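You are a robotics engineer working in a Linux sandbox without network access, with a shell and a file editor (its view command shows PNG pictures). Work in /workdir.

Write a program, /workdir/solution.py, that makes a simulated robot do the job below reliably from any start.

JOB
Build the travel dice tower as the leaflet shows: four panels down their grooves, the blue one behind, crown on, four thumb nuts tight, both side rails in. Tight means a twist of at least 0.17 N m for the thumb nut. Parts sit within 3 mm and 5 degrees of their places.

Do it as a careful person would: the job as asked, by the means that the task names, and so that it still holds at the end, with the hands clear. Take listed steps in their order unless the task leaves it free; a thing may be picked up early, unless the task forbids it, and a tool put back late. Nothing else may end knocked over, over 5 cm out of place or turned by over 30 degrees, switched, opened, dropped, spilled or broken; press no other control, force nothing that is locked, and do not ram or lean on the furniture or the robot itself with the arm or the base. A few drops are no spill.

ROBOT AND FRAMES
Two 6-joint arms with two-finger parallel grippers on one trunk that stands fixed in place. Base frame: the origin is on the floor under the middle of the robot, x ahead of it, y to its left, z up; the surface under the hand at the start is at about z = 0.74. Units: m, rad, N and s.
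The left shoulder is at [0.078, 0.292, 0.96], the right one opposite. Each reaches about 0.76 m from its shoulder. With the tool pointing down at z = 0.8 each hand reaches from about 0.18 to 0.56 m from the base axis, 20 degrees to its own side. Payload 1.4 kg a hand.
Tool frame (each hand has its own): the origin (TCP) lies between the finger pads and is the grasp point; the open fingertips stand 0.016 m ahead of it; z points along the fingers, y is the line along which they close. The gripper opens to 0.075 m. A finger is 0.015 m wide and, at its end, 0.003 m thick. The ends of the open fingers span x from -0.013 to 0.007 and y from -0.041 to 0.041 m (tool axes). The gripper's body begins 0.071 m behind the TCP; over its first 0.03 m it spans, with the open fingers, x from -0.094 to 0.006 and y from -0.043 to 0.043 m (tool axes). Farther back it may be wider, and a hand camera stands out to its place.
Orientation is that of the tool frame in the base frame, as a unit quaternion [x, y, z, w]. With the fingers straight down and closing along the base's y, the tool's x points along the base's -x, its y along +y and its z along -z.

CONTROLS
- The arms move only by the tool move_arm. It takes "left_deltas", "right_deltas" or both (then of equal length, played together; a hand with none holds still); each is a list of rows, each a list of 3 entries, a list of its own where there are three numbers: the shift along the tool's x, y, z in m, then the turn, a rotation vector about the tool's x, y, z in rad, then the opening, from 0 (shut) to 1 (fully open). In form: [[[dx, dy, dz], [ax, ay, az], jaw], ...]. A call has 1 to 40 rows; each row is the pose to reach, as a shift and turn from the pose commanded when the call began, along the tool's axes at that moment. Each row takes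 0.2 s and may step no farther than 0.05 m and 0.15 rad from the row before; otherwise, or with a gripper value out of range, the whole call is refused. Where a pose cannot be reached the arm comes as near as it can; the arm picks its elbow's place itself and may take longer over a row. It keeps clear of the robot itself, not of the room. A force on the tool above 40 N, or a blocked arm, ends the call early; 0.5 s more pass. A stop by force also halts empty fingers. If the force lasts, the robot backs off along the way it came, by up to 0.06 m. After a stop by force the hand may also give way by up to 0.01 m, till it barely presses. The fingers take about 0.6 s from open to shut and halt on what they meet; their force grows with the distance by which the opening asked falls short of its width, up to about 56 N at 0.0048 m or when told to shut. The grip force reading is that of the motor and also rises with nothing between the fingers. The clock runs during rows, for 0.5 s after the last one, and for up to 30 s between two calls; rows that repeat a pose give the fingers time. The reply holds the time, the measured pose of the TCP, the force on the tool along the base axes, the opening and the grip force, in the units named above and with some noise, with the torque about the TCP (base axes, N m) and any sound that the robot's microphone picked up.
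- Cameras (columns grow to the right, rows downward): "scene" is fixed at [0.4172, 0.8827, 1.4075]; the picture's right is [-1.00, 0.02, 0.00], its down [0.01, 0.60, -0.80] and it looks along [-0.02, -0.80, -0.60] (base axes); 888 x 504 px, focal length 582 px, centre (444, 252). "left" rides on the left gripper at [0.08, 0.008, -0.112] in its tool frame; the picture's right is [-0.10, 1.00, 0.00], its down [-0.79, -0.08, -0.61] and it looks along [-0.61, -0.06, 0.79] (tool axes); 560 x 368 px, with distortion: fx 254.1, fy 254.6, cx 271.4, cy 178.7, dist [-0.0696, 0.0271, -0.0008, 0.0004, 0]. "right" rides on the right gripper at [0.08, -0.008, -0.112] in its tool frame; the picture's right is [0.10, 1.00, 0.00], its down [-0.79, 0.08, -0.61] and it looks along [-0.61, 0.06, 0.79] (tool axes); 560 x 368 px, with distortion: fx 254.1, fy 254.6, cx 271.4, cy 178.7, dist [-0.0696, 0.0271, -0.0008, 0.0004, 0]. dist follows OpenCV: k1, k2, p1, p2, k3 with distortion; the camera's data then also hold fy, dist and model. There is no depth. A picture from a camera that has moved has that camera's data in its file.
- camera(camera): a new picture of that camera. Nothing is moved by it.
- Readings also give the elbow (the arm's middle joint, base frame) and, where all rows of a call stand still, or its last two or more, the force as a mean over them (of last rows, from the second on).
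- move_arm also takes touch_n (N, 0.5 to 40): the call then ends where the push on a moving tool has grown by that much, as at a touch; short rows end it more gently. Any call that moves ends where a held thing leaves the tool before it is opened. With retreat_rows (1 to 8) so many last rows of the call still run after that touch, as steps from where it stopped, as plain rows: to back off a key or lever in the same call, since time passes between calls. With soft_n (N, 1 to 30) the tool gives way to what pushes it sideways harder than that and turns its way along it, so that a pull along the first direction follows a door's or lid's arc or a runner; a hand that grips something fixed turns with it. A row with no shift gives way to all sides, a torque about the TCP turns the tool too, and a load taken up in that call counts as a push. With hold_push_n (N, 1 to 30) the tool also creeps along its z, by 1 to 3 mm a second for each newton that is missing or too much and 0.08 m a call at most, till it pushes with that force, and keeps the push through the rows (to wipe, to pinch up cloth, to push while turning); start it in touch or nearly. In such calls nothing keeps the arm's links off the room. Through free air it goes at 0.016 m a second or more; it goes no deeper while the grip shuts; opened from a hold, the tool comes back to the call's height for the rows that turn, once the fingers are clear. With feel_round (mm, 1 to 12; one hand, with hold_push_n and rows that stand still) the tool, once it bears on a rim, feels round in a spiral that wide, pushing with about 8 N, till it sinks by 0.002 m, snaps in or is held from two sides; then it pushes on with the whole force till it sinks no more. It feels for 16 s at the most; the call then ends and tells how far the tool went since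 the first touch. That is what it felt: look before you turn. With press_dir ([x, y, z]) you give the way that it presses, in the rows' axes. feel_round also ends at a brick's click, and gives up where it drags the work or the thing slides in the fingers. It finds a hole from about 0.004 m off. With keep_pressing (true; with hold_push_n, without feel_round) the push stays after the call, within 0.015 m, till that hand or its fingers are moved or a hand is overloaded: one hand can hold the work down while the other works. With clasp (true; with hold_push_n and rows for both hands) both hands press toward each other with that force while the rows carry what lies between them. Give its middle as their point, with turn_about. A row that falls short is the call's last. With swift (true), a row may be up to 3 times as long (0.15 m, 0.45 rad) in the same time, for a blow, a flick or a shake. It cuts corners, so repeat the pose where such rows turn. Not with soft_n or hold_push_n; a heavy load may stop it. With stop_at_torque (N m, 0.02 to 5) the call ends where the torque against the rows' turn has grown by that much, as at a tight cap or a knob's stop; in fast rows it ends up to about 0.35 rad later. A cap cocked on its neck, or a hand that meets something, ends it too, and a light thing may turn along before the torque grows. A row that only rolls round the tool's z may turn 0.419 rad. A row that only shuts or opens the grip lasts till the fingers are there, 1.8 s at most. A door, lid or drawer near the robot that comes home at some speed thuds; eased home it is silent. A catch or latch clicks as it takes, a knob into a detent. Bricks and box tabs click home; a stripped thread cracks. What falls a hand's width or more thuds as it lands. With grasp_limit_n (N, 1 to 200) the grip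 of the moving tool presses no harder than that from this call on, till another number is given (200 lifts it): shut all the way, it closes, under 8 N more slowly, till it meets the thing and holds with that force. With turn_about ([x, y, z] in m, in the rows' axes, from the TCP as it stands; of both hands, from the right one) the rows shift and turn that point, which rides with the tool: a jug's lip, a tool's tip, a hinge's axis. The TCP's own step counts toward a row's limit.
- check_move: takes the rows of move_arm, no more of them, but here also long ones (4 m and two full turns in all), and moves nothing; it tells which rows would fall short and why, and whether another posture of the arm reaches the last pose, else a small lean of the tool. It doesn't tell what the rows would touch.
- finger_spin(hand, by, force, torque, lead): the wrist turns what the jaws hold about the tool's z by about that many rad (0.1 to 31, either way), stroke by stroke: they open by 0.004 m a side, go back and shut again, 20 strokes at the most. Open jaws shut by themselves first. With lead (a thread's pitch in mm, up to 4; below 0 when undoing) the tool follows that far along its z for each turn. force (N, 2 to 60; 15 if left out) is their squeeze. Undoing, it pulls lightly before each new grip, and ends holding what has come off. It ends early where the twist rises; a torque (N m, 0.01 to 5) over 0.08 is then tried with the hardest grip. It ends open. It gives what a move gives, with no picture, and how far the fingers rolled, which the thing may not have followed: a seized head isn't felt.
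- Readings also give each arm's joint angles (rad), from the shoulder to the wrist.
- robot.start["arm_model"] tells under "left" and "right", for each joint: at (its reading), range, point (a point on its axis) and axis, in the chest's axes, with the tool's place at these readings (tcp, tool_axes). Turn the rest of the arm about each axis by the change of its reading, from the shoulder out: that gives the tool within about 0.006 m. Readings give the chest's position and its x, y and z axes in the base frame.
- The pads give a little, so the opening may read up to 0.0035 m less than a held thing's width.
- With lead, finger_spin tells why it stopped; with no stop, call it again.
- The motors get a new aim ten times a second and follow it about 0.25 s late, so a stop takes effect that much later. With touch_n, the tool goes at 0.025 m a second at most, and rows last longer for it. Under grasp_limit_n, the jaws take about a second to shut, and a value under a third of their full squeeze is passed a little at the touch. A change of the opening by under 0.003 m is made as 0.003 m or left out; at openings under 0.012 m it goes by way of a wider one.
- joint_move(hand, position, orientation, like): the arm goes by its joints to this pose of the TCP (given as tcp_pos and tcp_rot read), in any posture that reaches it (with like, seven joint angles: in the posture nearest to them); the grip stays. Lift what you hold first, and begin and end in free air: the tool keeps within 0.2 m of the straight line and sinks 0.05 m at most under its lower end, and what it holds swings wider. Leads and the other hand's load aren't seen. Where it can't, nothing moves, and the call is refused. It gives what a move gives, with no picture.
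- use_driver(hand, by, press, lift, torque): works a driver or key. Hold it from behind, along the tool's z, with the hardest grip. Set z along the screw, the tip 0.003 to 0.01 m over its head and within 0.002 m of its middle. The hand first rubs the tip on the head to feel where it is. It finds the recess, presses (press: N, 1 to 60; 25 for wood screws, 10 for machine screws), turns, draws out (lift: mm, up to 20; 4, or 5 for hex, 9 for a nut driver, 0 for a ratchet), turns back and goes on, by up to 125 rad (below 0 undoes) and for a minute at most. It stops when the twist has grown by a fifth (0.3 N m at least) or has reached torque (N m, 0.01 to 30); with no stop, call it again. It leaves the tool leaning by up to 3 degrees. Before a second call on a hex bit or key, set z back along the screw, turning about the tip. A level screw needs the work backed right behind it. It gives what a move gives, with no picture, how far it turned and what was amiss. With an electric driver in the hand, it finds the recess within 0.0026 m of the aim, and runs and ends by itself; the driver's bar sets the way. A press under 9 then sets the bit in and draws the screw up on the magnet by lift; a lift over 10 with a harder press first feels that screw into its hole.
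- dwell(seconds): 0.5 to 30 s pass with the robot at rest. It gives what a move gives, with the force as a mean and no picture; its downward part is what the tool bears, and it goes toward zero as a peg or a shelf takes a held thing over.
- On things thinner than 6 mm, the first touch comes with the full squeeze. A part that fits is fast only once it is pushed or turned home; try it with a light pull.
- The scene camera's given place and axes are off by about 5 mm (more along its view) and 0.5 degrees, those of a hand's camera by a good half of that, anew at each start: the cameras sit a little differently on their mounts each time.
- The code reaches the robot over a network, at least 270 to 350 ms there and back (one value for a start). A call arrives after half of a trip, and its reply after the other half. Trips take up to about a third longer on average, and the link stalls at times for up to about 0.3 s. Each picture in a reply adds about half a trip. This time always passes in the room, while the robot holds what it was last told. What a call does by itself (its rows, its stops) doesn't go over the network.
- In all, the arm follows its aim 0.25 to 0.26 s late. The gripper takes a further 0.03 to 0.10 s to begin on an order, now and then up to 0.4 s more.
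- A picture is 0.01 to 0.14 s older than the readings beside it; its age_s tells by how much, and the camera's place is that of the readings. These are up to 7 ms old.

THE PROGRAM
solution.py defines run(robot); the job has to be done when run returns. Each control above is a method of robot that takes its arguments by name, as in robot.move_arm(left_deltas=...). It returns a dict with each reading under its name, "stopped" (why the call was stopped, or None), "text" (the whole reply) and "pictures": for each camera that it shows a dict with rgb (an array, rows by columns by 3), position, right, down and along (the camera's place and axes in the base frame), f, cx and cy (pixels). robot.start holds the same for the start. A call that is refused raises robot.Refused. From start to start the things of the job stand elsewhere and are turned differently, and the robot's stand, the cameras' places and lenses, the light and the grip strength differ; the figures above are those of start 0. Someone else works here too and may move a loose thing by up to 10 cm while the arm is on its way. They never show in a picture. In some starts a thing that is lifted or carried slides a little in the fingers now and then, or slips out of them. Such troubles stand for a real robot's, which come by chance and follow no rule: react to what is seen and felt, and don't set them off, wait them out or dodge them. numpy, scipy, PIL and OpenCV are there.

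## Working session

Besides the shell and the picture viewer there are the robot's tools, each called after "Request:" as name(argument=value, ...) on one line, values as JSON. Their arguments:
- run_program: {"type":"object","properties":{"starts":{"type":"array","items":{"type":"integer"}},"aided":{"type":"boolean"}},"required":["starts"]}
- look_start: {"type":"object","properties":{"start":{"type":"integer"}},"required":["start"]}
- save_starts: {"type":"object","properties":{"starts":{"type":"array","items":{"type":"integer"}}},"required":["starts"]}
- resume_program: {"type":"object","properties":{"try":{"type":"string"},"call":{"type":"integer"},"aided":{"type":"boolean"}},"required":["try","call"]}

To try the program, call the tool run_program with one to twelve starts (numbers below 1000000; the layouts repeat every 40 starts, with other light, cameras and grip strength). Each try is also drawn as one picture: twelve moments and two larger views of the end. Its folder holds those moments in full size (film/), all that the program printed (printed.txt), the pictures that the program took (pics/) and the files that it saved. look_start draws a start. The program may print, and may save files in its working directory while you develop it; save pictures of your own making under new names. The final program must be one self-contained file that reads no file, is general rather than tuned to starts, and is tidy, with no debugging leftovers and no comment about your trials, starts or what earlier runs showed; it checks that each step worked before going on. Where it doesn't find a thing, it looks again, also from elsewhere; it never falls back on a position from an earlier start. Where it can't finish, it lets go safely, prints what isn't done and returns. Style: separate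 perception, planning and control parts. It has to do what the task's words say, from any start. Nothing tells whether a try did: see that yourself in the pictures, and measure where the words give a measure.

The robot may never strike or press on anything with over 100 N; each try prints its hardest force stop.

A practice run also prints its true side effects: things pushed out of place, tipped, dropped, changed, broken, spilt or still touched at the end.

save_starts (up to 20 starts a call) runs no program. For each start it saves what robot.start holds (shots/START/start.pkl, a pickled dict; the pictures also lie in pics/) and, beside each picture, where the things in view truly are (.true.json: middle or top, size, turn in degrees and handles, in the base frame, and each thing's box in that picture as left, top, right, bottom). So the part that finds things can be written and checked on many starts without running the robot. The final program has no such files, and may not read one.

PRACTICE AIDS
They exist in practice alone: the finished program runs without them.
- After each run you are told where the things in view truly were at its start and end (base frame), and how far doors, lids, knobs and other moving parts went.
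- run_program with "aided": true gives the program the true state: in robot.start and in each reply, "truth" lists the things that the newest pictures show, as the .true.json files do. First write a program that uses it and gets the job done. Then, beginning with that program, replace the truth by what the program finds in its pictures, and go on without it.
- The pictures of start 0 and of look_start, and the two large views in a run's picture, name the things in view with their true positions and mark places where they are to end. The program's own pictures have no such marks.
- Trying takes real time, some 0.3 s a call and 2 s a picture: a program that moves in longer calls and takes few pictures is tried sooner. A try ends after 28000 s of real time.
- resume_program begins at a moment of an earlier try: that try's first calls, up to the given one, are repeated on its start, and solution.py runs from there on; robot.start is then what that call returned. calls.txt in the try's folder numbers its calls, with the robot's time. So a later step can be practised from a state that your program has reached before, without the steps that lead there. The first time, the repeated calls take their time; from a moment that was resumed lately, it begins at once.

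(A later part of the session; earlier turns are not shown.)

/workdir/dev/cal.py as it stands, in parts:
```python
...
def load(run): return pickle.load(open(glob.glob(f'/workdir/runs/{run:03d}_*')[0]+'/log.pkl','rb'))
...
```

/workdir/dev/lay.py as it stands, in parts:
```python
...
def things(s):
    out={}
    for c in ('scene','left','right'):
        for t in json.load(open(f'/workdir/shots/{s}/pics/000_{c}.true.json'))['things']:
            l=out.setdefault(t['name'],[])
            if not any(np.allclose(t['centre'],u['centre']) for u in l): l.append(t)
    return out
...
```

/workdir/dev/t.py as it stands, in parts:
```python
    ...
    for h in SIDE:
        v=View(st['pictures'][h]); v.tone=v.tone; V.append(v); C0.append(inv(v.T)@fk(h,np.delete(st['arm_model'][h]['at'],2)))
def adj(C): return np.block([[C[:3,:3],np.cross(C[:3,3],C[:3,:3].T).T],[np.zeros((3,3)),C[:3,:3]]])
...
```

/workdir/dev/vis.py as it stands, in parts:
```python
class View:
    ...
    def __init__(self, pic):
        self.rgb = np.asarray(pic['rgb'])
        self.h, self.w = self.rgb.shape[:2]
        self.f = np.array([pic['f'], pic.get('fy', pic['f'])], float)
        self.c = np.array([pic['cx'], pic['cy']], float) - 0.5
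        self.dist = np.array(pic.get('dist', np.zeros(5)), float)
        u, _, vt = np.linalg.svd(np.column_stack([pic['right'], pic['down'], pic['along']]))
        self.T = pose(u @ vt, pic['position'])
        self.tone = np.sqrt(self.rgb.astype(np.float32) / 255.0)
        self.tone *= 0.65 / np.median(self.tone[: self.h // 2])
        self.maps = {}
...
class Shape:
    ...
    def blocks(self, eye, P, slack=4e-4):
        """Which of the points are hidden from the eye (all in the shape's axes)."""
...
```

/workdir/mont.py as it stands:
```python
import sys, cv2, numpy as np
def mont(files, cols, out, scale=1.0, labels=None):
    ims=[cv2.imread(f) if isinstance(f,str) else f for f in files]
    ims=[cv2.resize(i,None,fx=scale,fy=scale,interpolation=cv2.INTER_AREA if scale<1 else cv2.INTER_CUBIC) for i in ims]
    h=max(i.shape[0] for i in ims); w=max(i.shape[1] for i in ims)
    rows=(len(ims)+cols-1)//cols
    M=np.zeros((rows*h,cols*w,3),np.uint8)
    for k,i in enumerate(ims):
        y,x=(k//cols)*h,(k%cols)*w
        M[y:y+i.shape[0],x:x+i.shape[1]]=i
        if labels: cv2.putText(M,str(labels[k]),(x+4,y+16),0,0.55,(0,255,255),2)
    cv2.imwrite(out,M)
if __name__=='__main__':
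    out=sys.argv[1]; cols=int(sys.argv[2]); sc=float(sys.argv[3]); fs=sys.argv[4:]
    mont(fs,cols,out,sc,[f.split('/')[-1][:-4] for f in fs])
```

```bash
mkdir -p /workdir/src && cd /workdir/src && cat > 10_geometry.py <<'E'
"""Builds the travel dice tower with two soft arms and their hand cameras.

Geometry    poses, the arms' kinematics and the shapes of the parts
Perception  fits those shapes to pictures and learns the arms' errors from them
Planning    chooses the frame's place, grips, view points and free paths
Control     moves the arms
The job     the leaflet's steps, each checked before the next
"""
import heapq
import itertools
import math

import cv2
import numpy as np

# ======================================================================
# Geometry
# ======================================================================

MM = 0.001
TABLE = 0.74


def rot(v):
    return cv2.Rodrigues(np.asarray(v, float))[0]


def rotvec(R):
    v = np.array([R[2, 1] - R[1, 2], R[0, 2] - R[2, 0], R[1, 0] - R[0, 1]]) / 2
    sine, cosine = np.linalg.norm(v), (np.trace(R) - 1) / 2
    if cosine < -0.99:
        return cv2.Rodrigues(np.ascontiguousarray(R))[0].ravel()
    return v * (math.atan2(sine, cosine) / sine if sine > 1e-9 else 1.0)


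def pose(R=None, p=(0, 0, 0)):
    T = np.eye(4)
    if R is not None:
        T[:3, :3] = R
    T[:3, 3] = p
    return T


def shift(x=0.0, y=0.0, z=0.0):
    """A translation; arrays give a stack of them."""
    x, y, z = np.broadcast_arrays(x, y, z)
    T = np.tile(np.eye(4), x.shape + (1, 1))
    T[..., 0, 3], T[..., 1, 3], T[..., 2, 3] = x, y, z
    return T


def turn(axis, angle):
    """A turn about 'x', 'y' or 'z'; an array of angles gives a stack of them."""
    i, j = {'x': (1, 2), 'y': (2, 0), 'z': (0, 1)}[axis]
    T = np.tile(np.eye(4), np.shape(angle) + (1, 1))
    T[..., i, i] = T[..., j, j] = np.cos(angle)
    T[..., j, i] = np.sin(angle)
    T[..., i, j] = -np.sin(angle)
    return T


def flat(x, y, z, yaw):
    return shift(x, y, z) @ turn('z', yaw)


def yaw_of(T):
    return math.atan2(T[1, 0], T[0, 0])


def tilt_of(T):
    return math.acos(np.clip(T[2, 2], -1, 1))


def inv(T):
    out = np.zeros_like(T)
    out[..., :3, :3] = np.swapaxes(T[..., :3, :3], -1, -2)
    out[..., :3, 3] = -(out[..., :3, :3] @ T[..., :3, 3:])[..., 0]
    out[..., 3, 3] = 1
    return out


def apply(T, P):
    """Points (n, 3) moved by a pose or by a stack of poses."""
    P = np.asarray(P, float)
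    return P @ np.swapaxes(T[..., :3, :3], -1, -2) + (T[..., None, :3, 3] if P.ndim > 1 else T[..., :3, 3])


def twist(x):
    return pose(rot(x[3:]), x[:3])


def untwist(T):
    return np.r_[T[:3, 3], rotvec(T[:3, :3])]


def adjoint(T):
    R = T[:3, :3]
    return np.block([[R, np.cross(T[:3, 3], R.T).T], [np.zeros((3, 3)), R]])


def apart(A, B):
    """Distance and angle between two poses."""
    d = untwist(inv(A) @ B)
    return np.linalg.norm(d[:3]), np.linalg.norm(d[3:])


def between(A, B, count):
    """Poses on the straight way from A (left out) to B."""
    d = untwist(inv(A) @ B)
    return [A @ twist(d * k / count) for k in range(1, count + 1)]


def wrap(angle, period=2 * math.pi):
    return (angle + period / 2) % period - period / 2


def ramp(x, low, high):
    return np.clip((x - low) / (high - low), 0, 1)


def lattice(*axes):
    return np.column_stack([a.ravel() for a in np.meshgrid(*axes, indexing='ij')]).astype(float)
E
cat > 20_arm.py <<'E'


# ---------------------------------------------------------------------- arms

SIDE = {'left': 1.0, 'right': -1.0}
OTHER = {'left': 'right', 'right': 'left'}
OPENING = 0.075
JOINT_RANGE = np.array([[-2.583, 3.019], [-1.536, 2.059], [0.035, 3.054],
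                        [-1.536, 1.536], [0.035, 3.107], [-2.059, 2.059]])
JOINT_AXIS = 'zyyyxz'
DOWN = np.diag([-1.0, 1.0, -1.0, 1.0])
FLANGE = shift(-0.044, 0, -0.1663) @ DOWN
# link, mass and its middle in that link
MASSES = [(1, 1.5, (0, 0, 0.13)), (2, 1.0, (0.12, 0, 0.05)), (3, 0.45, (0, 0, -0.05)),
          (4, 0.4, (-0.02, 0, -0.01)), (5, 0.75, (-0.045, 0, -0.07))]


def joint_signs(hand):
    s = SIDE[hand]
    return np.array([-s, 1, 1, 1, s, s])


def shoulder(hand):
    return shift(0.06, 0.3 * SIDE[hand], 0.96)


def links(hand, q, base=None):
    """The six links' poses and the tool's, for one set of joint angles or a stack."""
    a = (np.asarray(q) - [0, 0, math.pi / 2, math.pi / 2, math.pi / 2, 0]) * joint_signs(hand)
    steps = [(0, 0, 0), (0.02, 0, 0), (0, 0, 0.264), (0.245, 0, 0.06), (0, 0, -0.074), (0, 0, 0)]
    T, out = shoulder(hand) if base is None else base, []
    for k, step in enumerate(steps):
        T = T @ pose(None, step) @ turn(JOINT_AXIS[k], a[..., k])
        out.append(T)
    return out + [T @ FLANGE]


def joint_axes(hand, chain):
    return [s * T[:3, 'xyz'.index(axis)] for T, axis, s in zip(chain, JOINT_AXIS, joint_signs(hand))]


def gravity_torques(hand, q):
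    chain = links(hand, q)
    axes = joint_axes(hand, chain)
    torque = np.zeros(6)
    for link, mass, middle in MASSES:
        p = apply(chain[link], middle)
        for j in range(link + 1):
            d = p - chain[j][:3, 3]
            torque[j] += 9.81 * mass * (d[0] * axes[j][1] - d[1] * axes[j][0])
    return torque


def solve_joints(hand, T):
    """Joint angles for tool poses, and the reach that is left over (m; below 0: out of reach)."""
    s = SIDE[hand]
    w = (T @ inv(FLANGE))[..., :3, 3] - shoulder(hand)[:3, 3]
    swing = np.arctan2(w[..., 1], w[..., 0])
    M = turn('z', -swing) @ T @ DOWN
    pitch = np.arctan2(M[..., 0, 2], M[..., 2, 2])
    lean = np.arcsin(np.clip(-M[..., 1, 2], -1, 1))
    roll = np.arctan2(M[..., 1, 0], M[..., 1, 1])
    r = np.hypot(w[..., 0], w[..., 1]) - 0.02 + 0.074 * np.sin(pitch)
    h = w[..., 2] + 0.074 * np.cos(pitch)
    upper, fore, span = 0.264, math.hypot(0.245, 0.06), np.hypot(r, h)
    bend = np.arccos(np.clip((span ** 2 - upper ** 2 - fore ** 2) / (2 * upper * fore), -1, 1))
    lift = np.arctan2(r, h) - np.arctan2(fore * np.sin(bend), upper + fore * np.cos(bend))
    elbow = bend + math.atan2(0.06, 0.245)
    q = np.stack([-s * swing, lift, elbow, pitch - lift - elbow + math.pi, math.pi / 2 + s * lean, s * roll], -1)
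    room = np.minimum(q - JOINT_RANGE[:, 0], JOINT_RANGE[:, 1] - q).min(-1)
    return q, np.minimum(upper + fore - span, 0.15 * room)


def hand_down(yaw, pitch):
    """A tool pointing down; with pitch > 0 its wrist leans toward its camera's side."""
    return turn('z', yaw) @ DOWN @ turn('y', -np.asarray(pitch))


def hand_balls(opening):
    """Balls (x, y, z, radius in the tool frame) that cover the gripper and its camera."""
    balls = []
    for s in (-1, 1):
        for x, out, z, r in [(1, 2, 13, 3), (-7, 2, 12, 3), (2, 3, 3, 4), (-10, 3, 3, 4), (0, 5, -12, 6),
                             (-17, 5, -12, 6), (0, 8, -32, 9), (-28, 8, -32, 9), (-2, 14, -55, 14), (-48, 12, -55, 13)]:
            balls.append((x, s * (opening / MM / 2 + out), z, r))
        balls += [(x, s * 27, -90, 21) for x in (-12, -44, -76)]
    balls += [(-12, 0, -90, 21), (-76, 0, -90, 21), (-44, 0, -125, 42), (-44, 0, -170, 42),
              (30, 0, -125, 16), (88, 0, -122, 33)]
    return np.array(balls) * MM


def arm_balls(hand, q, opening):
    """Middles and radii of balls over the whole arm, for a stack of joint angles."""
    chain = links(hand, q)
    balls = hand_balls(opening)
    middles = [apply(chain[1], [(0, 0, z) for z in (0.09, 0.18, 0.264)]),
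               apply(chain[2], [(x, 0, 0.06) for x in (0.06, 0.12, 0.18, 0.245)]),
               apply(chain[3], [(0.03, 0, -0.074), (-0.03, 0, -0.074)]),
               apply(chain[6], balls[:, :3])]
    return np.concatenate(middles, -2), np.r_[np.full(9, 0.045), balls[:, 3]]
E
cat > 30_shapes.py <<'E'


# ---------------------------------------------------------------------- shapes

def box(x, y, z, T=None):
    """A box from its spans in mm, as (pose of its middle, half sizes)."""
    low, high = np.sort(np.array([x, y, z], float) * MM).T
    middle = pose(None, (low + high) / 2)
    return (middle if T is None else T @ middle), (high - low) / 2


class Solid:
    """A union of boxes."""

    def __init__(self, boxes):
        self.boxes = list(boxes)
        self.into = inv(np.array([b[0] for b in self.boxes]).reshape(-1, 4, 4))
        self.half = np.array([b[1] for b in self.boxes]).reshape(-1, 1, 3)

    def placed(self, T):
        return [(T @ middle, half) for middle, half in self.boxes]

    def distance(self, P):
        d = np.abs(apply(self.into, P.reshape(-1, 3))) - self.half
        d = np.linalg.norm(np.maximum(d, 0), axis=2) + np.minimum(d.max(2), 0)
        return d.min(0, initial=1.0).reshape(P.shape[:-1])

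    def hides(self, eye, P):
        origin = apply(self.into, eye[None])
        way = apply(self.into, P) - origin
        way[np.abs(way) < 1e-9] = 1e-9
        half = self.half - 0.05 * MM
        a, b = (-half - origin) / way, (half - origin) / way
        enter, leave = np.minimum(a, b).max(2), np.maximum(a, b).min(2)
        end = 1 - 0.4 * MM / np.linalg.norm(P - eye, axis=1)
        return ((enter < leave) & (enter < end) & (leave > 0)).any(0)


class Shape(Solid):
    """A solid with what a camera sees of it: points on its edges, and patches of known colour.

    Lines, rings and rods are in mm. `core` boxes hide things but show no edges of their own.
    """

    def __init__(self, boxes=(), core=(), lines=(), rings=(), rods=(), patches=(), step=3.0):
        super().__init__(list(boxes) + list(core))
        self.step, self.rods = step * MM, np.array(rods, float) * MM
        self.patches = [(colour, np.asarray(P, float) * MM, gain) for colour, P, gain in patches]
        edges = [self._box_edge(T, half, axis, u, v) for T, half in boxes
                 for axis in range(3) for u in (-1, 1) for v in (-1, 1)]
        for line in lines:
            line = np.array(line, float) * MM
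            edges += [self._line(a, b) for a, b in zip(line, line[1:])]
        for x, y, z, radius in rings:
            t = np.linspace(0, 2 * math.pi, max(10, int(6 * radius / step)), endpoint=False)
            edges.append((np.column_stack([x + radius * np.cos(t), y + radius * np.sin(t), z + 0 * t]) * MM,
                          np.column_stack([-np.sin(t), np.cos(t), 0 * t])))
        self.points, self.tangents = (np.vstack(a) for a in zip(*edges))
        self.corners = lattice(*zip(self.points.min(0), self.points.max(0)))
        self.middle = self.corners.mean(0)
        self.radius = np.linalg.norm(self.corners[0] - self.middle)

    def _line(self, a, b):
        length = np.linalg.norm(b - a)
        n = max(2, int(length / self.step))
        return a + np.outer((np.arange(n) + 0.5) / n, b - a), np.tile((b - a) / length, (n, 1))

    def _box_edge(self, T, half, axis, u, v):
        """One edge of a box, without the stretches where another box goes on flush."""
        i, j = (axis + 1) % 3, (axis + 2) % 3
        U, V, along = u * T[:3, i], v * T[:3, j], T[:3, axis] * half[axis]
        middle = T[:3, 3] + U * half[i] + V * half[j]
        P, D = self._line(middle - along, middle + along)
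        beside, above, across = (self.distance(P + 0.2 * MM * d) < 0 for d in (U - V, V - U, U + V))
        real = ~(beside | above | across) | ((beside ^ above) & across)
        return P[real], D[real]

    def edges(self, eye):
        """Edge points and their directions, with the rods' outlines as seen from the eye."""
        P, D = [self.points], [self.tangents]
        for x, y, radius, low, high in self.rods:
            toward = math.atan2(eye[1] - y, eye[0] - x)
            graze = math.acos(min(1, radius / max(math.hypot(eye[0] - x, eye[1] - y), 1e-6)))
            for a in (toward - graze, toward + graze):
                u, v = x + radius * math.cos(a), y + radius * math.sin(a)
                points, tangents = self._line(np.array([u, v, low]), np.array([u, v, high]))
                P.append(points)
                D.append(tangents)
        return np.vstack(P), np.vstack(D)


# The kit's measures in mm. Every part has its origin under its middle; the frame's x points to the felt.
TOWER_X, POST, POST_TOP, STUD_TOP, BASE_TOP = -54.5, 45.0, 154.5, 174.0, 18.0
SLOT_X, SLOT_Y, SLOT_FLOOR = 53.2, 44.75, 12.0
PANEL_HALF, CROWN_HALF, CROWN_HEIGHT, CROWN_HOLE = 39.5, 59.0, 12.0, 31.0
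NUT_RADIUS, NUT_HEIGHT, RAIL_HEIGHT, TRAY_FLOOR = 11.8, 15.0, 30.0, 6.0
STUDS = [(TOWER_X + u * POST, v * POST) for u in (-1, 1) for v in (-1, 1)]
PANELS = ('yellow', 'red', 'blue', 'clear')
PANEL_HEIGHT = {'yellow': 102.0, 'red': 134.0, 'blue': 134.0, 'clear': 134.0}
PANEL_RAMP = {'yellow': 44.2, 'red': 107.5}


def mm_pose(x, y, z, degrees=0):
    return flat(x * MM, y * MM, z * MM, math.radians(degrees))


IN_STAND = {'yellow': mm_pose(-58, -30, 8) @ turn('x', 0.035), 'red': mm_pose(58, 55, 8) @ turn('x', 0.035),
            'blue': mm_pose(-58, 55, 8), 'clear': mm_pose(58, -30, 8)}
PANEL_SEAT = {'yellow': mm_pose(TOWER_X + POST, 0, POST_TOP - 102, -90),
              'red': mm_pose(TOWER_X - POST, 0, POST_TOP - 134, 90),
              'blue': mm_pose(TOWER_X, POST, POST_TOP - 134),
              'clear': mm_pose(TOWER_X, -POST, POST_TOP - 134)}
CROWN_SEAT = mm_pose(TOWER_X, 0, POST_TOP)
NUT_SEATS = [mm_pose(x, y, POST_TOP + CROWN_HEIGHT) for x, y in STUDS]
RAIL_SEATS = [mm_pose(SLOT_X, s * SLOT_Y, SLOT_FLOOR) for s in (-1, 1)]


def span(low, high, count):
    return np.linspace(low, high, count)


def frame_shape():
    top = (SLOT_FLOOR, BASE_TOP)
    boxes = [box((-120, 120), (-68.2, 68.2), (0, SLOT_FLOOR)), box((-120, 4.5), (-68.2, 68.2), top),
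             box((102, 120), (-68.2, 68.2), top), box((4.5, 102), (-38.7, 38.7), top),
             box((4.5, 102), (50.8, 68.2), top), box((4.5, 102), (-50.8, -68.2), top),
             box((105.9, 114), (-50, 50), (BASE_TOP, 41.3)),
             box((-85, 0), (-33.3, 33.3), (-4, 0), mm_pose(-14.2, 0, 20.6) @ turn('y', 0.33))]
    for u, v in itertools.product((-1, 1), repeat=2):
        post = mm_pose(TOWER_X + u * POST, v * POST, 0)
        for x, y, z in [((-5, 10), (-5, 10), POST_TOP), ((-10, -5), (3, 10), POST_TOP),
                        ((3, 10), (-10, -5), POST_TOP), ((-10, -3), (-10, -3), POST_TOP)] + [((-3, 3), (-10, -5), 52.5)] * (u > 0):
            boxes.append(box(u * np.array(x), v * np.array(y), (BASE_TOP, z), post))
    felt = [(105.9, -38.1, 21), (-6.8, -38.1, 21), (-6.8, 38.1, 21), (105.9, 38.1, 21)]
    posts = np.vstack([lattice([x - 10.5, x + 10.5], [y + 5 * np.sign(y)], span(40, 150, 3)) for x, y in STUDS])
    return Shape(boxes, lines=[felt], rings=[(x, y, STUD_TOP, 1.6) for x, y in STUDS],
                 rods=[(x, y, 3.05, POST_TOP + 2, STUD_TOP - 3) for x, y in STUDS],
                 patches=[('green', lattice(span(5, 98, 6), span(-31, 31, 5), [21.5]), 0.5),
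                          ('green', lattice(span(5, 115, 6), [-52, 52], [21.5]), -0.3),
                          ('wood', posts, 0.05)])


def panel_boxes(name, T=None):
    T = np.eye(4) if T is None else T
    boxes = [box((-PANEL_HALF, PANEL_HALF), (-2.5, 2.5), (0, PANEL_HEIGHT[name]), T)]
    if name in PANEL_RAMP:
        boxes.append(box((-33, 33), (-53, 1), (-3.5, 0), T @ mm_pose(0, -2.5, PANEL_RAMP[name]) @ turn('x', 0.418)))
    return boxes


def panel_faces(name):
    return lattice(span(-33, 33, 4), [-3, 3], span(25, PANEL_HEIGHT[name] - 6, 5))


def panel_shape(name):
    return Shape(panel_boxes(name), patches=[(name, panel_faces(name), 0.3)] * (name != 'clear'), step=2.5)


def stand_shape(filled=()):
    """The stand; while it is looked for, with the coloured panels that it holds."""
    boxes, patches = [box((-115, 115), (-85, 85), (0, 26))], []
    for name in filled:
        boxes += panel_boxes(name, IN_STAND[name])
        patches.append((name, apply(IN_STAND[name], panel_faces(name) * MM) / MM, 0.25))
    slots = [apply(IN_STAND[name], np.array([(-40.5, y, 18), (40.5, y, 18)]) * MM) / MM
             for name in PANELS for y in (-3.2, 3.2)]
    return Shape(boxes, lines=slots, patches=patches)


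def tray_shape():
    wall = (TRAY_FLOOR, 13)
    boxes = [box((-140, 140), (-107.5, 107.5), (0, TRAY_FLOOR))]
    for s in (-1, 1):
        boxes += [box((s * 140, s * 134), (-107.5, 107.5), wall), box((-134, 134), (s * 107.5, s * 101.5), wall)]

    def rim(x, y, z):
        return np.vstack([lattice(span(-x, x, 7), [-y, y], [z]), lattice([-x, x], span(-y, y, 6), [z])])
    return Shape(boxes, patches=[('wood', rim(124, 91, 6.5), -0.4), ('wood', rim(152, 120, 0.5), 0.4)], step=4)


def crown_shape():
    o, i, z = CROWN_HALF, CROWN_HOLE, (0, CROWN_HEIGHT)
    boxes = [box((s * o, s * i), (-o, o), z) for s in (-1, 1)] + [box((-i, i), (s * o, s * i), z) for s in (-1, 1)]
    top = lattice(span(-52, 52, 8), span(-52, 52, 8), [CROWN_HEIGHT + 0.5])
    return Shape(boxes, rings=[(u * POST, v * POST, CROWN_HEIGHT, 3.4) for u in (-1, 1) for v in (-1, 1)],
                 patches=[('wood', top[np.abs(top[:, :2]).max(1) > 35], 0.2)], step=2.5)


def nut_shape():
    core = [box((-11.2, 11.2), (-3, 3), (0, NUT_HEIGHT - 0.1), turn('z', k * math.pi / 6)) for k in range(6)]
    t = np.arange(8) * math.pi / 4

    def ring(radius):
        return np.column_stack([radius * np.cos(t), radius * np.sin(t), np.full(8, NUT_HEIGHT + 0.5)])
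    return Shape(core=core, rings=[(0, 0, NUT_HEIGHT, NUT_RADIUS), (0, 0, NUT_HEIGHT, 3.1), (0, 0, 0, NUT_RADIUS)],
                 rods=[(0, 0, NUT_RADIUS, 1, NUT_HEIGHT - 1)], patches=[('brass', ring(8), 0.6)], step=1.5)


def rail_shape():
    return Shape([box((-48, 48), (-5, 5), (0, RAIL_HEIGHT))], step=2,
                 patches=[('wood', lattice(span(-44, 44, 6), [-5.5, 0, 5.5], [7, 20, RAIL_HEIGHT + 0.5]), 0.2)])


def finger_shape():
    """The outline of the fully open fingers as the hand's own camera sees it."""
    lines = [[(-14.7, 37.5, 5), (-37.55, 37.5, -30)], [(4.89, 38.37, 16), (4.89, 39.57, 16)],
             [(4.89, 41.57, 11), (6, 44.35, -10), (6, 47.22, -18), (8, 53.42, -38)]]
    return Shape(lines=[np.array(line) * (1, s, 1) for line in lines for s in (-1, 1)], step=1)


def gripper_hulls(opening):
    """Corners of convex pieces that cover the gripper in its own camera's picture."""
    tip = [(5, 0, 16), (5, 4, 16), (-10, 0, 13), (-15, 0, 5), (6, 8, -12), (-26, 0, -12)]
    root = [(6, 8, -12), (-26, 0, -12), (-55, 0, -56), (10, 0, -64), (10, 30, -64), (8, 17, -38)]
    fingers = [(np.array(piece) + (0, opening / MM / 2, 0)) * (1, s, 1) for piece in (tip, root) for s in (-1, 1)]
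    return [P * MM for P in fingers + [lattice([-94, -30, 12], [-60, 0, 60], [-62, -100])]]
E
cat > 40_vision.py <<'E'


# ======================================================================
# Perception
# ======================================================================

COLOURS = {  # from the logarithms of red, green and blue, with the fingers taken as grey
    'green': lambda r, g, b: ramp(g - r, 0.2, 0.4) * ramp(g - b, 0.0, 0.12),
    'blue': lambda r, g, b: ramp(b - r, 0.35, 0.65) * ramp(b - g, 0.12, 0.3),
    'red': lambda r, g, b: ramp(r - g, 0.6, 0.9) * ramp(b - g, -0.25, -0.1),
    'yellow': lambda r, g, b: ramp(g - b, 0.6, 0.9) * ramp(g - r, -0.45, -0.3),
    'brass': lambda r, g, b: ramp(g - b, 0.65, 0.95) * ramp(g - r, -0.6, -0.45),
    'wood': lambda r, g, b: ramp(r - b, 0.3, 0.55) * ramp(r - g, 0.1, 0.2),
}


class View:
    """A hand camera's picture, with its lens and the part of it that the gripper leaves free."""

    def __init__(self, hand, picture):
        self.hand, self.rgb = hand, np.asarray(picture['rgb'], np.float32) / 255
        self.height, self.width = self.rgb.shape[:2]
        self.focal = np.array([picture['f'], picture.get('fy', picture['f'])], float)
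        self.centre = np.array([picture['cx'], picture['cy']], float) - 0.5
        self.dist = np.array(picture.get('dist', np.zeros(5)), float)
        u, _, vt = np.linalg.svd(np.column_stack([picture['right'], picture['down'], picture['along']]))
        self.read_pose = pose(u @ vt, picture['position'])
        self.rgb *= 0.42 / max(float(np.median(self.rgb[:self.height // 2])), 0.02)
        self.tone = np.sqrt(self.rgb)
        self.free = np.ones((self.height, self.width), np.uint8)
        self.white = np.zeros(3, np.float32)
        self.cache = {}

    def mask_gripper(self, tool, opening):
        """Leaves out the gripper (tool: its pose in the camera) and takes its grey as white."""
        covered = np.zeros_like(self.free)
        for P in gripper_hulls(opening):
            uv = np.clip(self.project(apply(tool, P)), -2000, 2000)
            cv2.fillConvexPoly(covered, cv2.convexHull(np.rint(uv).astype(np.int32)), 1)
        self.free = 1 - cv2.dilate(covered, np.ones((5, 5), np.uint8))
        logs = np.log(self.rgb[cv2.erode(covered, np.ones((15, 15), np.uint8)) > 0] + 0.02)
        self.white = np.median(logs - logs.mean(1, keepdims=True), 0)
        self.cache = {}

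    def project(self, P):
        depth = np.maximum(P[..., 2], 1e-3)
        x, y = P[..., 0] / depth, P[..., 1] / depth
        k1, k2, p1, p2, k3 = self.dist
        r2 = np.minimum(x * x + y * y, 4.0)
        g = 1 + r2 * (k1 + r2 * (k2 + r2 * k3))
        return np.stack([x * g + 2 * p1 * x * y + p2 * (r2 + 2 * x * x),
                         y * g + p1 * (r2 + 2 * y * y) + 2 * p2 * x * y], -1) * self.focal + self.centre

    def sample(self, image, uv, layer=None):
        """The image's values at these pixels; 0 off the picture and on the gripper."""
        u, v = np.rint(uv[..., 0]), np.rint(uv[..., 1])
        inside = (u > 2) & (u < self.width - 3) & (v > 2) & (v < self.height - 3)
        u, v = np.where(inside, u, 0).astype(int), np.where(inside, v, 0).astype(int)
        return (image[v, u] if layer is None else image[layer, v, u]) * (inside & (self.free[v, u] > 0))

    def colour(self, name):
        if name not in self.cache:
            logs = np.log(cv2.GaussianBlur(self.rgb, (0, 0), 0.8) + 0.02) - self.white
            self.cache[name] = COLOURS[name](*cv2.split(logs))
        return self.cache[name]

    def edge_layers(self, blur):
        """How much edge there is near each pixel, for each of twelve directions."""
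        if 'edges' not in self.cache:
            tone = cv2.GaussianBlur(self.tone, (0, 0), 0.8)
            grey = tone.mean(2, keepdims=True)
            tone = np.concatenate([grey * 3 ** 0.5, 2 * (tone - grey)], 2)
            gx, gy = cv2.Sobel(tone, -1, 1, 0, scale=0.125), cv2.Sobel(tone, -1, 0, 1, scale=0.125)
            a, b = (gx * gx - gy * gy).sum(2), 2 * (gx * gy).sum(2)
            power, angle = np.hypot(a, b), np.arctan2(b, a)
            power = power / (power + 0.045 ** 2) * self.free
            self.cache['edges'] = [power * np.exp(3 * (np.cos(angle - k * math.pi / 6) - 1)) for k in range(12)]
        if blur not in self.cache:
            wide = int(4 * blur + 6) | 1
            self.cache[blur] = np.stack([cv2.GaussianBlur(e, (0, 0), blur) - cv2.blur(cv2.blur(e, (wide, wide)), (wide, wide))
                                         for e in self.cache['edges']]) * np.float32(1.5 + blur)
        return self.cache[blur]

    def nearest_edges(self, uv, normal, reach):
        """For each point: the offset (px) along its normal to the likeliest edge, and that edge's weight."""
        s = np.arange(-2 * reach - 2, 2 * reach + 3) * 0.5
        along = np.column_stack([normal[:, 1], -normal[:, 0]])
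        profile = 0
        for t in (-1.2, 0, 1.2):
            X = (uv[:, None] + s[:, None] * normal[:, None] + t * along[:, None]).astype(np.float32)
            profile = profile + cv2.remap(self.tone, X[..., 0], X[..., 1], cv2.INTER_CUBIC, borderMode=cv2.BORDER_REPLICATE) / 3
        step = profile[:, 2:] - profile[:, :-2]
        grey = step.mean(2, keepdims=True)
        m = np.sqrt(3 * grey[..., 0] ** 2 + 4 * ((step - grey) ** 2).sum(2))
        inner, s = m[:, 1:-1], s[2:-2]
        peak = (inner >= m[:, :-2]) & (inner > m[:, 2:]) & (inner > 0.02)
        rank = np.where(peak, np.sqrt(inner) * np.exp(-0.5 * (s / (0.6 * reach)) ** 2), 0)
        i, k = np.arange(len(uv)), rank.argmax(1)
        a, b, c = m[i, k], m[i, k + 1], m[i, k + 2]
        offset = s[k] + 0.25 * np.clip((a - c) / np.minimum(a - 2 * b + c, -1e-6), -1, 1)
        return offset, np.where(rank[i, k] > 0, np.minimum(b / 0.1, 1.0), 0)


class Fit:
    """Fits one shape to one view. Poses are the shape's in the camera; `others` may hide it."""

    def __init__(self, view, shape, others, rng):
        self.view, self.shape, self.others, self.rng = view, shape, others, rng

    def unhidden(self, C, P):
        seen = ~self.shape.hides(inv(C)[:3, 3], P)
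        seen[seen] = ~self.others.hides(np.zeros(3), apply(C, P[seen]))
        return seen

    def outline(self, C):
        """The visible edge points with their directions, pixels, normals and weights."""
        P, D = self.shape.edges(inv(C)[:3, 3])
        Pc = apply(C, P)
        uv = self.view.project(Pc)
        tangent = self.view.project(apply(C, P + self.shape.step * D)) - uv
        length = np.linalg.norm(tangent, axis=1)
        seen = (self.view.sample(self.view.free, uv) > 0) & (Pc[:, 2] > 0.02) & (length > 0.3)
        seen[seen] = self.unhidden(C, P[seen])
        normal = tangent[seen, ::-1] * (-1, 1) / length[seen, None]
        return P[seen], D[seen], uv[seen], normal, np.minimum(1, length[seen] / 2.5)

    def colour_scores(self, C, poses):
        score = np.zeros(len(poses))
        for colour, P, gain in self.shape.patches:
            P = P[self.unhidden(C, P)]
            if len(P):
                score += gain * self.view.sample(self.view.colour(colour), self.view.project(apply(poses, P))).mean(1)
        return score

    def scores(self, C, poses, blur, count):
        """How well each pose explains the picture, going by what is visible at the pose C."""
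        P, D = self.shape.edges(inv(C)[:3, 3])
        pick = self.rng.permutation(len(P))[:4 * count]
        pick = pick[self.unhidden(C, P[pick])][:count]
        if len(pick) < 8:
            return np.zeros(len(poses))
        uv = self.view.project(apply(poses, P[pick]))
        tangent = self.view.project(apply(poses, P[pick] + MM * D[pick])) - uv
        layer = np.rint(np.arctan2(tangent[..., 0], -tangent[..., 1]) * 12 / math.pi).astype(int) % 12
        weight = np.linalg.norm(tangent, axis=2)
        edges = (self.view.sample(self.view.edge_layers(blur), uv, layer) * weight).sum(1) / (weight.sum(1) + 1e-9)
        return edges + self.colour_scores(C, poses)

    def search(self, C, cov, blurs, count=200):
        """A cross-entropy search round the pose C, whose twist has this covariance."""
        mean, spread, stiff = np.zeros(6), cov, np.linalg.inv(cov)
        centre = pose(None, self.shape.middle)
        to_centre = adjoint(inv(centre))

        def posed(x):
            return C @ centre @ twist(to_centre @ x) @ inv(centre)
        for blur in blurs:
            X = mean + self.rng.standard_normal((count, 6)) @ np.linalg.cholesky(spread).T
            score = self.scores(posed(mean), np.array([posed(x) for x in X]), blur, 200) - 0.002 * (X @ stiff * X).sum(1)
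            best = X[np.argsort(-score)[:count // 10]]
            spread = 0.7 * (best - mean).T @ (best - mean) / len(best) + 0.15 * spread
            mean = best[:len(best) // 2].mean(0)
        return posed(mean)

    def refine(self, C, expected, cov, reaches=(3, 2, 2)):
        """Robust least squares on the edges, from C and held loosely to the expected pose."""
        stiff = 0.1 * np.linalg.inv(cov)
        for reach in reaches:
            P, _, uv, normal, share = self.outline(C)
            if len(P) < 12:
                return None
            offset, weight = self.view.nearest_edges(uv, normal, reach)
            Pc = apply(C, P)
            G = np.column_stack([((self.view.project(Pc + 1e-5 * C[:3, k]) - uv) * normal).sum(1) for k in range(3)]) / 1e-5
            J, x, home = np.hstack([G, np.cross(P, G)]), np.zeros(6), untwist(inv(C) @ expected)
            for _ in range(6):
                W = share * weight / (1 + ((offset - J @ x) / (0.2 * reach + 0.1)) ** 2) ** 2
                H = J.T @ (J * W[:, None])
                x = np.linalg.solve(H + stiff, J.T @ (W * offset) + stiff @ home)
            C = C @ twist(x)
        rest = offset - J @ x
        matched = share * (np.abs(rest) < 0.7) * ramp(weight, 0.15, 0.4)
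        return Sighting(C, H, J.T @ (W * rest), matched.sum() / share.sum(), share.sum(), self.colour_share(C))

    def colour_share(self, C):
        """How much of the shape's own colour shows where it should (1 if that is not in view)."""
        values = []
        for colour, P, gain in self.shape.patches:
            uv = self.view.project(apply(C, P[self.unhidden(C, P)]))
            if gain > 0:
                values += list(self.view.sample(self.view.colour(colour), uv[self.view.sample(self.view.free, uv) > 0]))
        return float(np.mean(values)) if len(values) > 2 else 1.0

    def best(self, C, cov, tries=2):
        """The best fit near an expected pose."""
        corners = self.shape.corners[apply(C, self.shape.corners)[:, 2] > 0.03]
        if not len(corners):
            return None
        uv = self.view.project(apply(C, corners))
        moves = [self.view.project(apply(C @ twist(0.01 * x), corners)) - uv for x in np.linalg.cholesky(cov).T]
        doubt = 100 * np.median(np.linalg.norm(moves, axis=(0, 2)))
        blurs = [b for b in (6, 6, 4, 4, 2.5, 2.5, 1.5, 1.5) if b < max(2.6, 0.8 * doubt)]
        starts = [C] + [self.search(C, 1.5 * cov, blurs) for _ in range(tries if doubt > 1.0 else 0)]
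        found = [s for s in (self.refine(start, C, cov) for start in starts) if s]
        return max(found, key=Sighting.merit, default=None)


class Sighting:
    """A fitted pose with the edges' information about it and how well the shape matched."""

    def __init__(self, C, information, gradient, matched, size, colour):
        self.C, self.information, self.gradient = C, information, gradient
        self.matched, self.size, self.colour = matched, size, colour

    def merit(self):
        return self.matched * self.size / (self.size + 10) * (0.5 + 0.5 * self.colour)
E
cat > 50_world.py <<'E'


def sd6(sideways, up, tilt, yaw):
    """Standard deviations of a pose: two in mm, two in degrees."""
    return np.array([sideways * MM, sideways * MM, up * MM] + [math.radians(a) for a in (tilt, tilt, yaw)])


class Thing:
    """A part of the scene. T is its pose in its parent: another thing, a hand or (None) the room."""

    def __init__(self, shape, block, period, opaque):
        self.shape, self.block, self.period, self.opaque = shape, block, period, opaque
        self.parent, self.T = None, None


class World:
    """A Kalman filter over the poses of all things and over what the arms' readings get wrong."""

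    PLAY = np.array([2.5, 2.0, 2.0, 2.5, 3.0, 4.0]) * 1e-3
    ARM_DOUBT = {'base': sd6(5, 5, 0.8, 0.2), 'zero': np.full(6, 0.03), 'play': PLAY, 'sag': np.array([1e-3, 4e-3]),
                 'tool': sd6(0.7, 0.7, 0.15, 0.15), 'mount': np.r_[2 * MM, 2 * MM, 4 * MM, np.full(3, 0.005)]}
    MODEL_DOUBT = np.diag(sd6(0.15, 0.15, 0.06, 0.06) ** 2)

    def __init__(self, start):
        self.rng = np.random.default_rng(0)
        self.x, self.P, self.blocks, self.things = np.zeros(0), np.zeros((0, 0)), {}, {}
        self.q, self.mount, self.opening = {}, {}, {}
        for hand in SIDE:
            for name, sd in self.ARM_DOUBT.items():
                self.blocks[hand, name] = self._grow(sd)
            self.x[self.blocks[hand, 'sag']] = 0.5e-3, 10e-3
            self.q[hand] = np.delete(start['arm_model'][hand]['at'], 2)
            self.mount[hand] = inv(links(hand, self.q[hand])[6]) @ View(hand, start['pictures'][hand]).read_pose
            self.opening[hand] = start[hand + '_grip_width']
        self.fingers = finger_shape()
        kinds = [('frame', frame_shape(), 360), ('stand', stand_shape(), 360), ('tray', tray_shape(), 180),
                 ('crown', crown_shape(), 90)]
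        kinds += [(name, panel_shape(name), 360 if name in PANEL_RAMP else 180) for name in PANELS]
        kinds += [(name, nut_shape(), 0) for name in NUTS] + [(name, rail_shape(), 180) for name in RAILS]
        for name, shape, period in kinds:
            self.things[name] = Thing(shape, self._grow(np.ones(6)), math.radians(period), name != 'clear')

    def _grow(self, sd):
        n = len(self.x)
        self.x = np.r_[self.x, np.zeros(len(sd))]
        self.P = np.pad(self.P, (0, len(sd)))
        self.P[n:, n:] = np.diag(sd ** 2)
        return slice(n, len(self.x))

    # -- the arms

    def _value(self, hand, name):
        return self.x[self.blocks[hand, name]]

    def _arm(self, hand, q):
        """The true tool pose at these readings, and its derivative by the state."""
        torque = gravity_torques(hand, q)
        sag = np.column_stack([torque * (np.arange(6) < 3), torque * (np.arange(6) >= 3)])
        base = shoulder(hand) @ twist(self._value(hand, 'base'))
        chain = links(hand, q + self._value(hand, 'zero') + self._value(hand, 'play') + sag @ self._value(hand, 'sag'), base)
        axes = np.array(joint_axes(hand, chain))
        screws = np.hstack([np.cross([T[:3, 3] for T in chain[:6]], axes), axes]).T
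        T = chain[6] @ twist(self._value(hand, 'tool'))
        J = np.zeros((6, len(self.x)))
        for name, block in [('base', adjoint(base)), ('zero', screws), ('play', screws), ('sag', screws @ sag), ('tool', adjoint(T))]:
            J[:, self.blocks[hand, name]] = block
        return T, J

    def camera_in_tool(self, hand):
        return self.mount[hand] @ twist(self._value(hand, 'mount'))

    def true_pose(self, hand, read):
        return self._arm(hand, solve_joints(hand, read)[0])[0]

    def read_pose(self, hand, true):
        """What the readings will show when the tool truly has this pose."""
        read = true
        for _ in range(4):
            read = true @ inv(self.true_pose(hand, read)) @ read
        return read

    def note_joints(self, hand, q):
        """New readings. The play in the joints is forgotten as the arm moves."""
        way = np.linalg.norm(q - self.q[hand])
        keep = math.exp(-way / 0.6 - 0.1 * min(way / 0.02, 1))
        block = self.blocks[hand, 'play']
        self.x[block] *= keep
        self.P[block] *= keep
        self.P[:, block] *= keep
        self.P[block, block] += np.diag(self.PLAY ** 2) * (1 - keep ** 2)
        self.q[hand] = q

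    # -- the things

    def locate(self, name):
        """The pose of a thing or tool in the room, and its derivative (a twist of the room) by the state."""
        if name is None:
            return np.eye(4), np.zeros((6, len(self.x)))
        if name in SIDE:
            return self._arm(name, self.q[name])
        thing = self.things[name]
        T, J = self.locate(thing.parent)
        T = T @ thing.T
        J[:, thing.block] = adjoint(T)
        return T, J

    def pose(self, name):
        return self.locate(name)[0]

    def relative(self, name, to):
        return inv(self.pose(to)) @ self.pose(name)

    def known(self):
        return [name for name, thing in self.things.items() if thing.T is not None]

    def root(self, name):
        """The hand that carries a thing, else None."""
        while name in self.things:
            name = self.things[name].parent
        return name

    def put(self, name, parent, T, sd):
        """Starts a thing anew at a pose in its parent."""
        thing = self.things[name]
        thing.parent, thing.T = parent, T
        self.P[thing.block], self.P[:, thing.block] = 0, 0
        self.loosen(name, sd)

    def loosen(self, name, sd):
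        thing = self.things[name]
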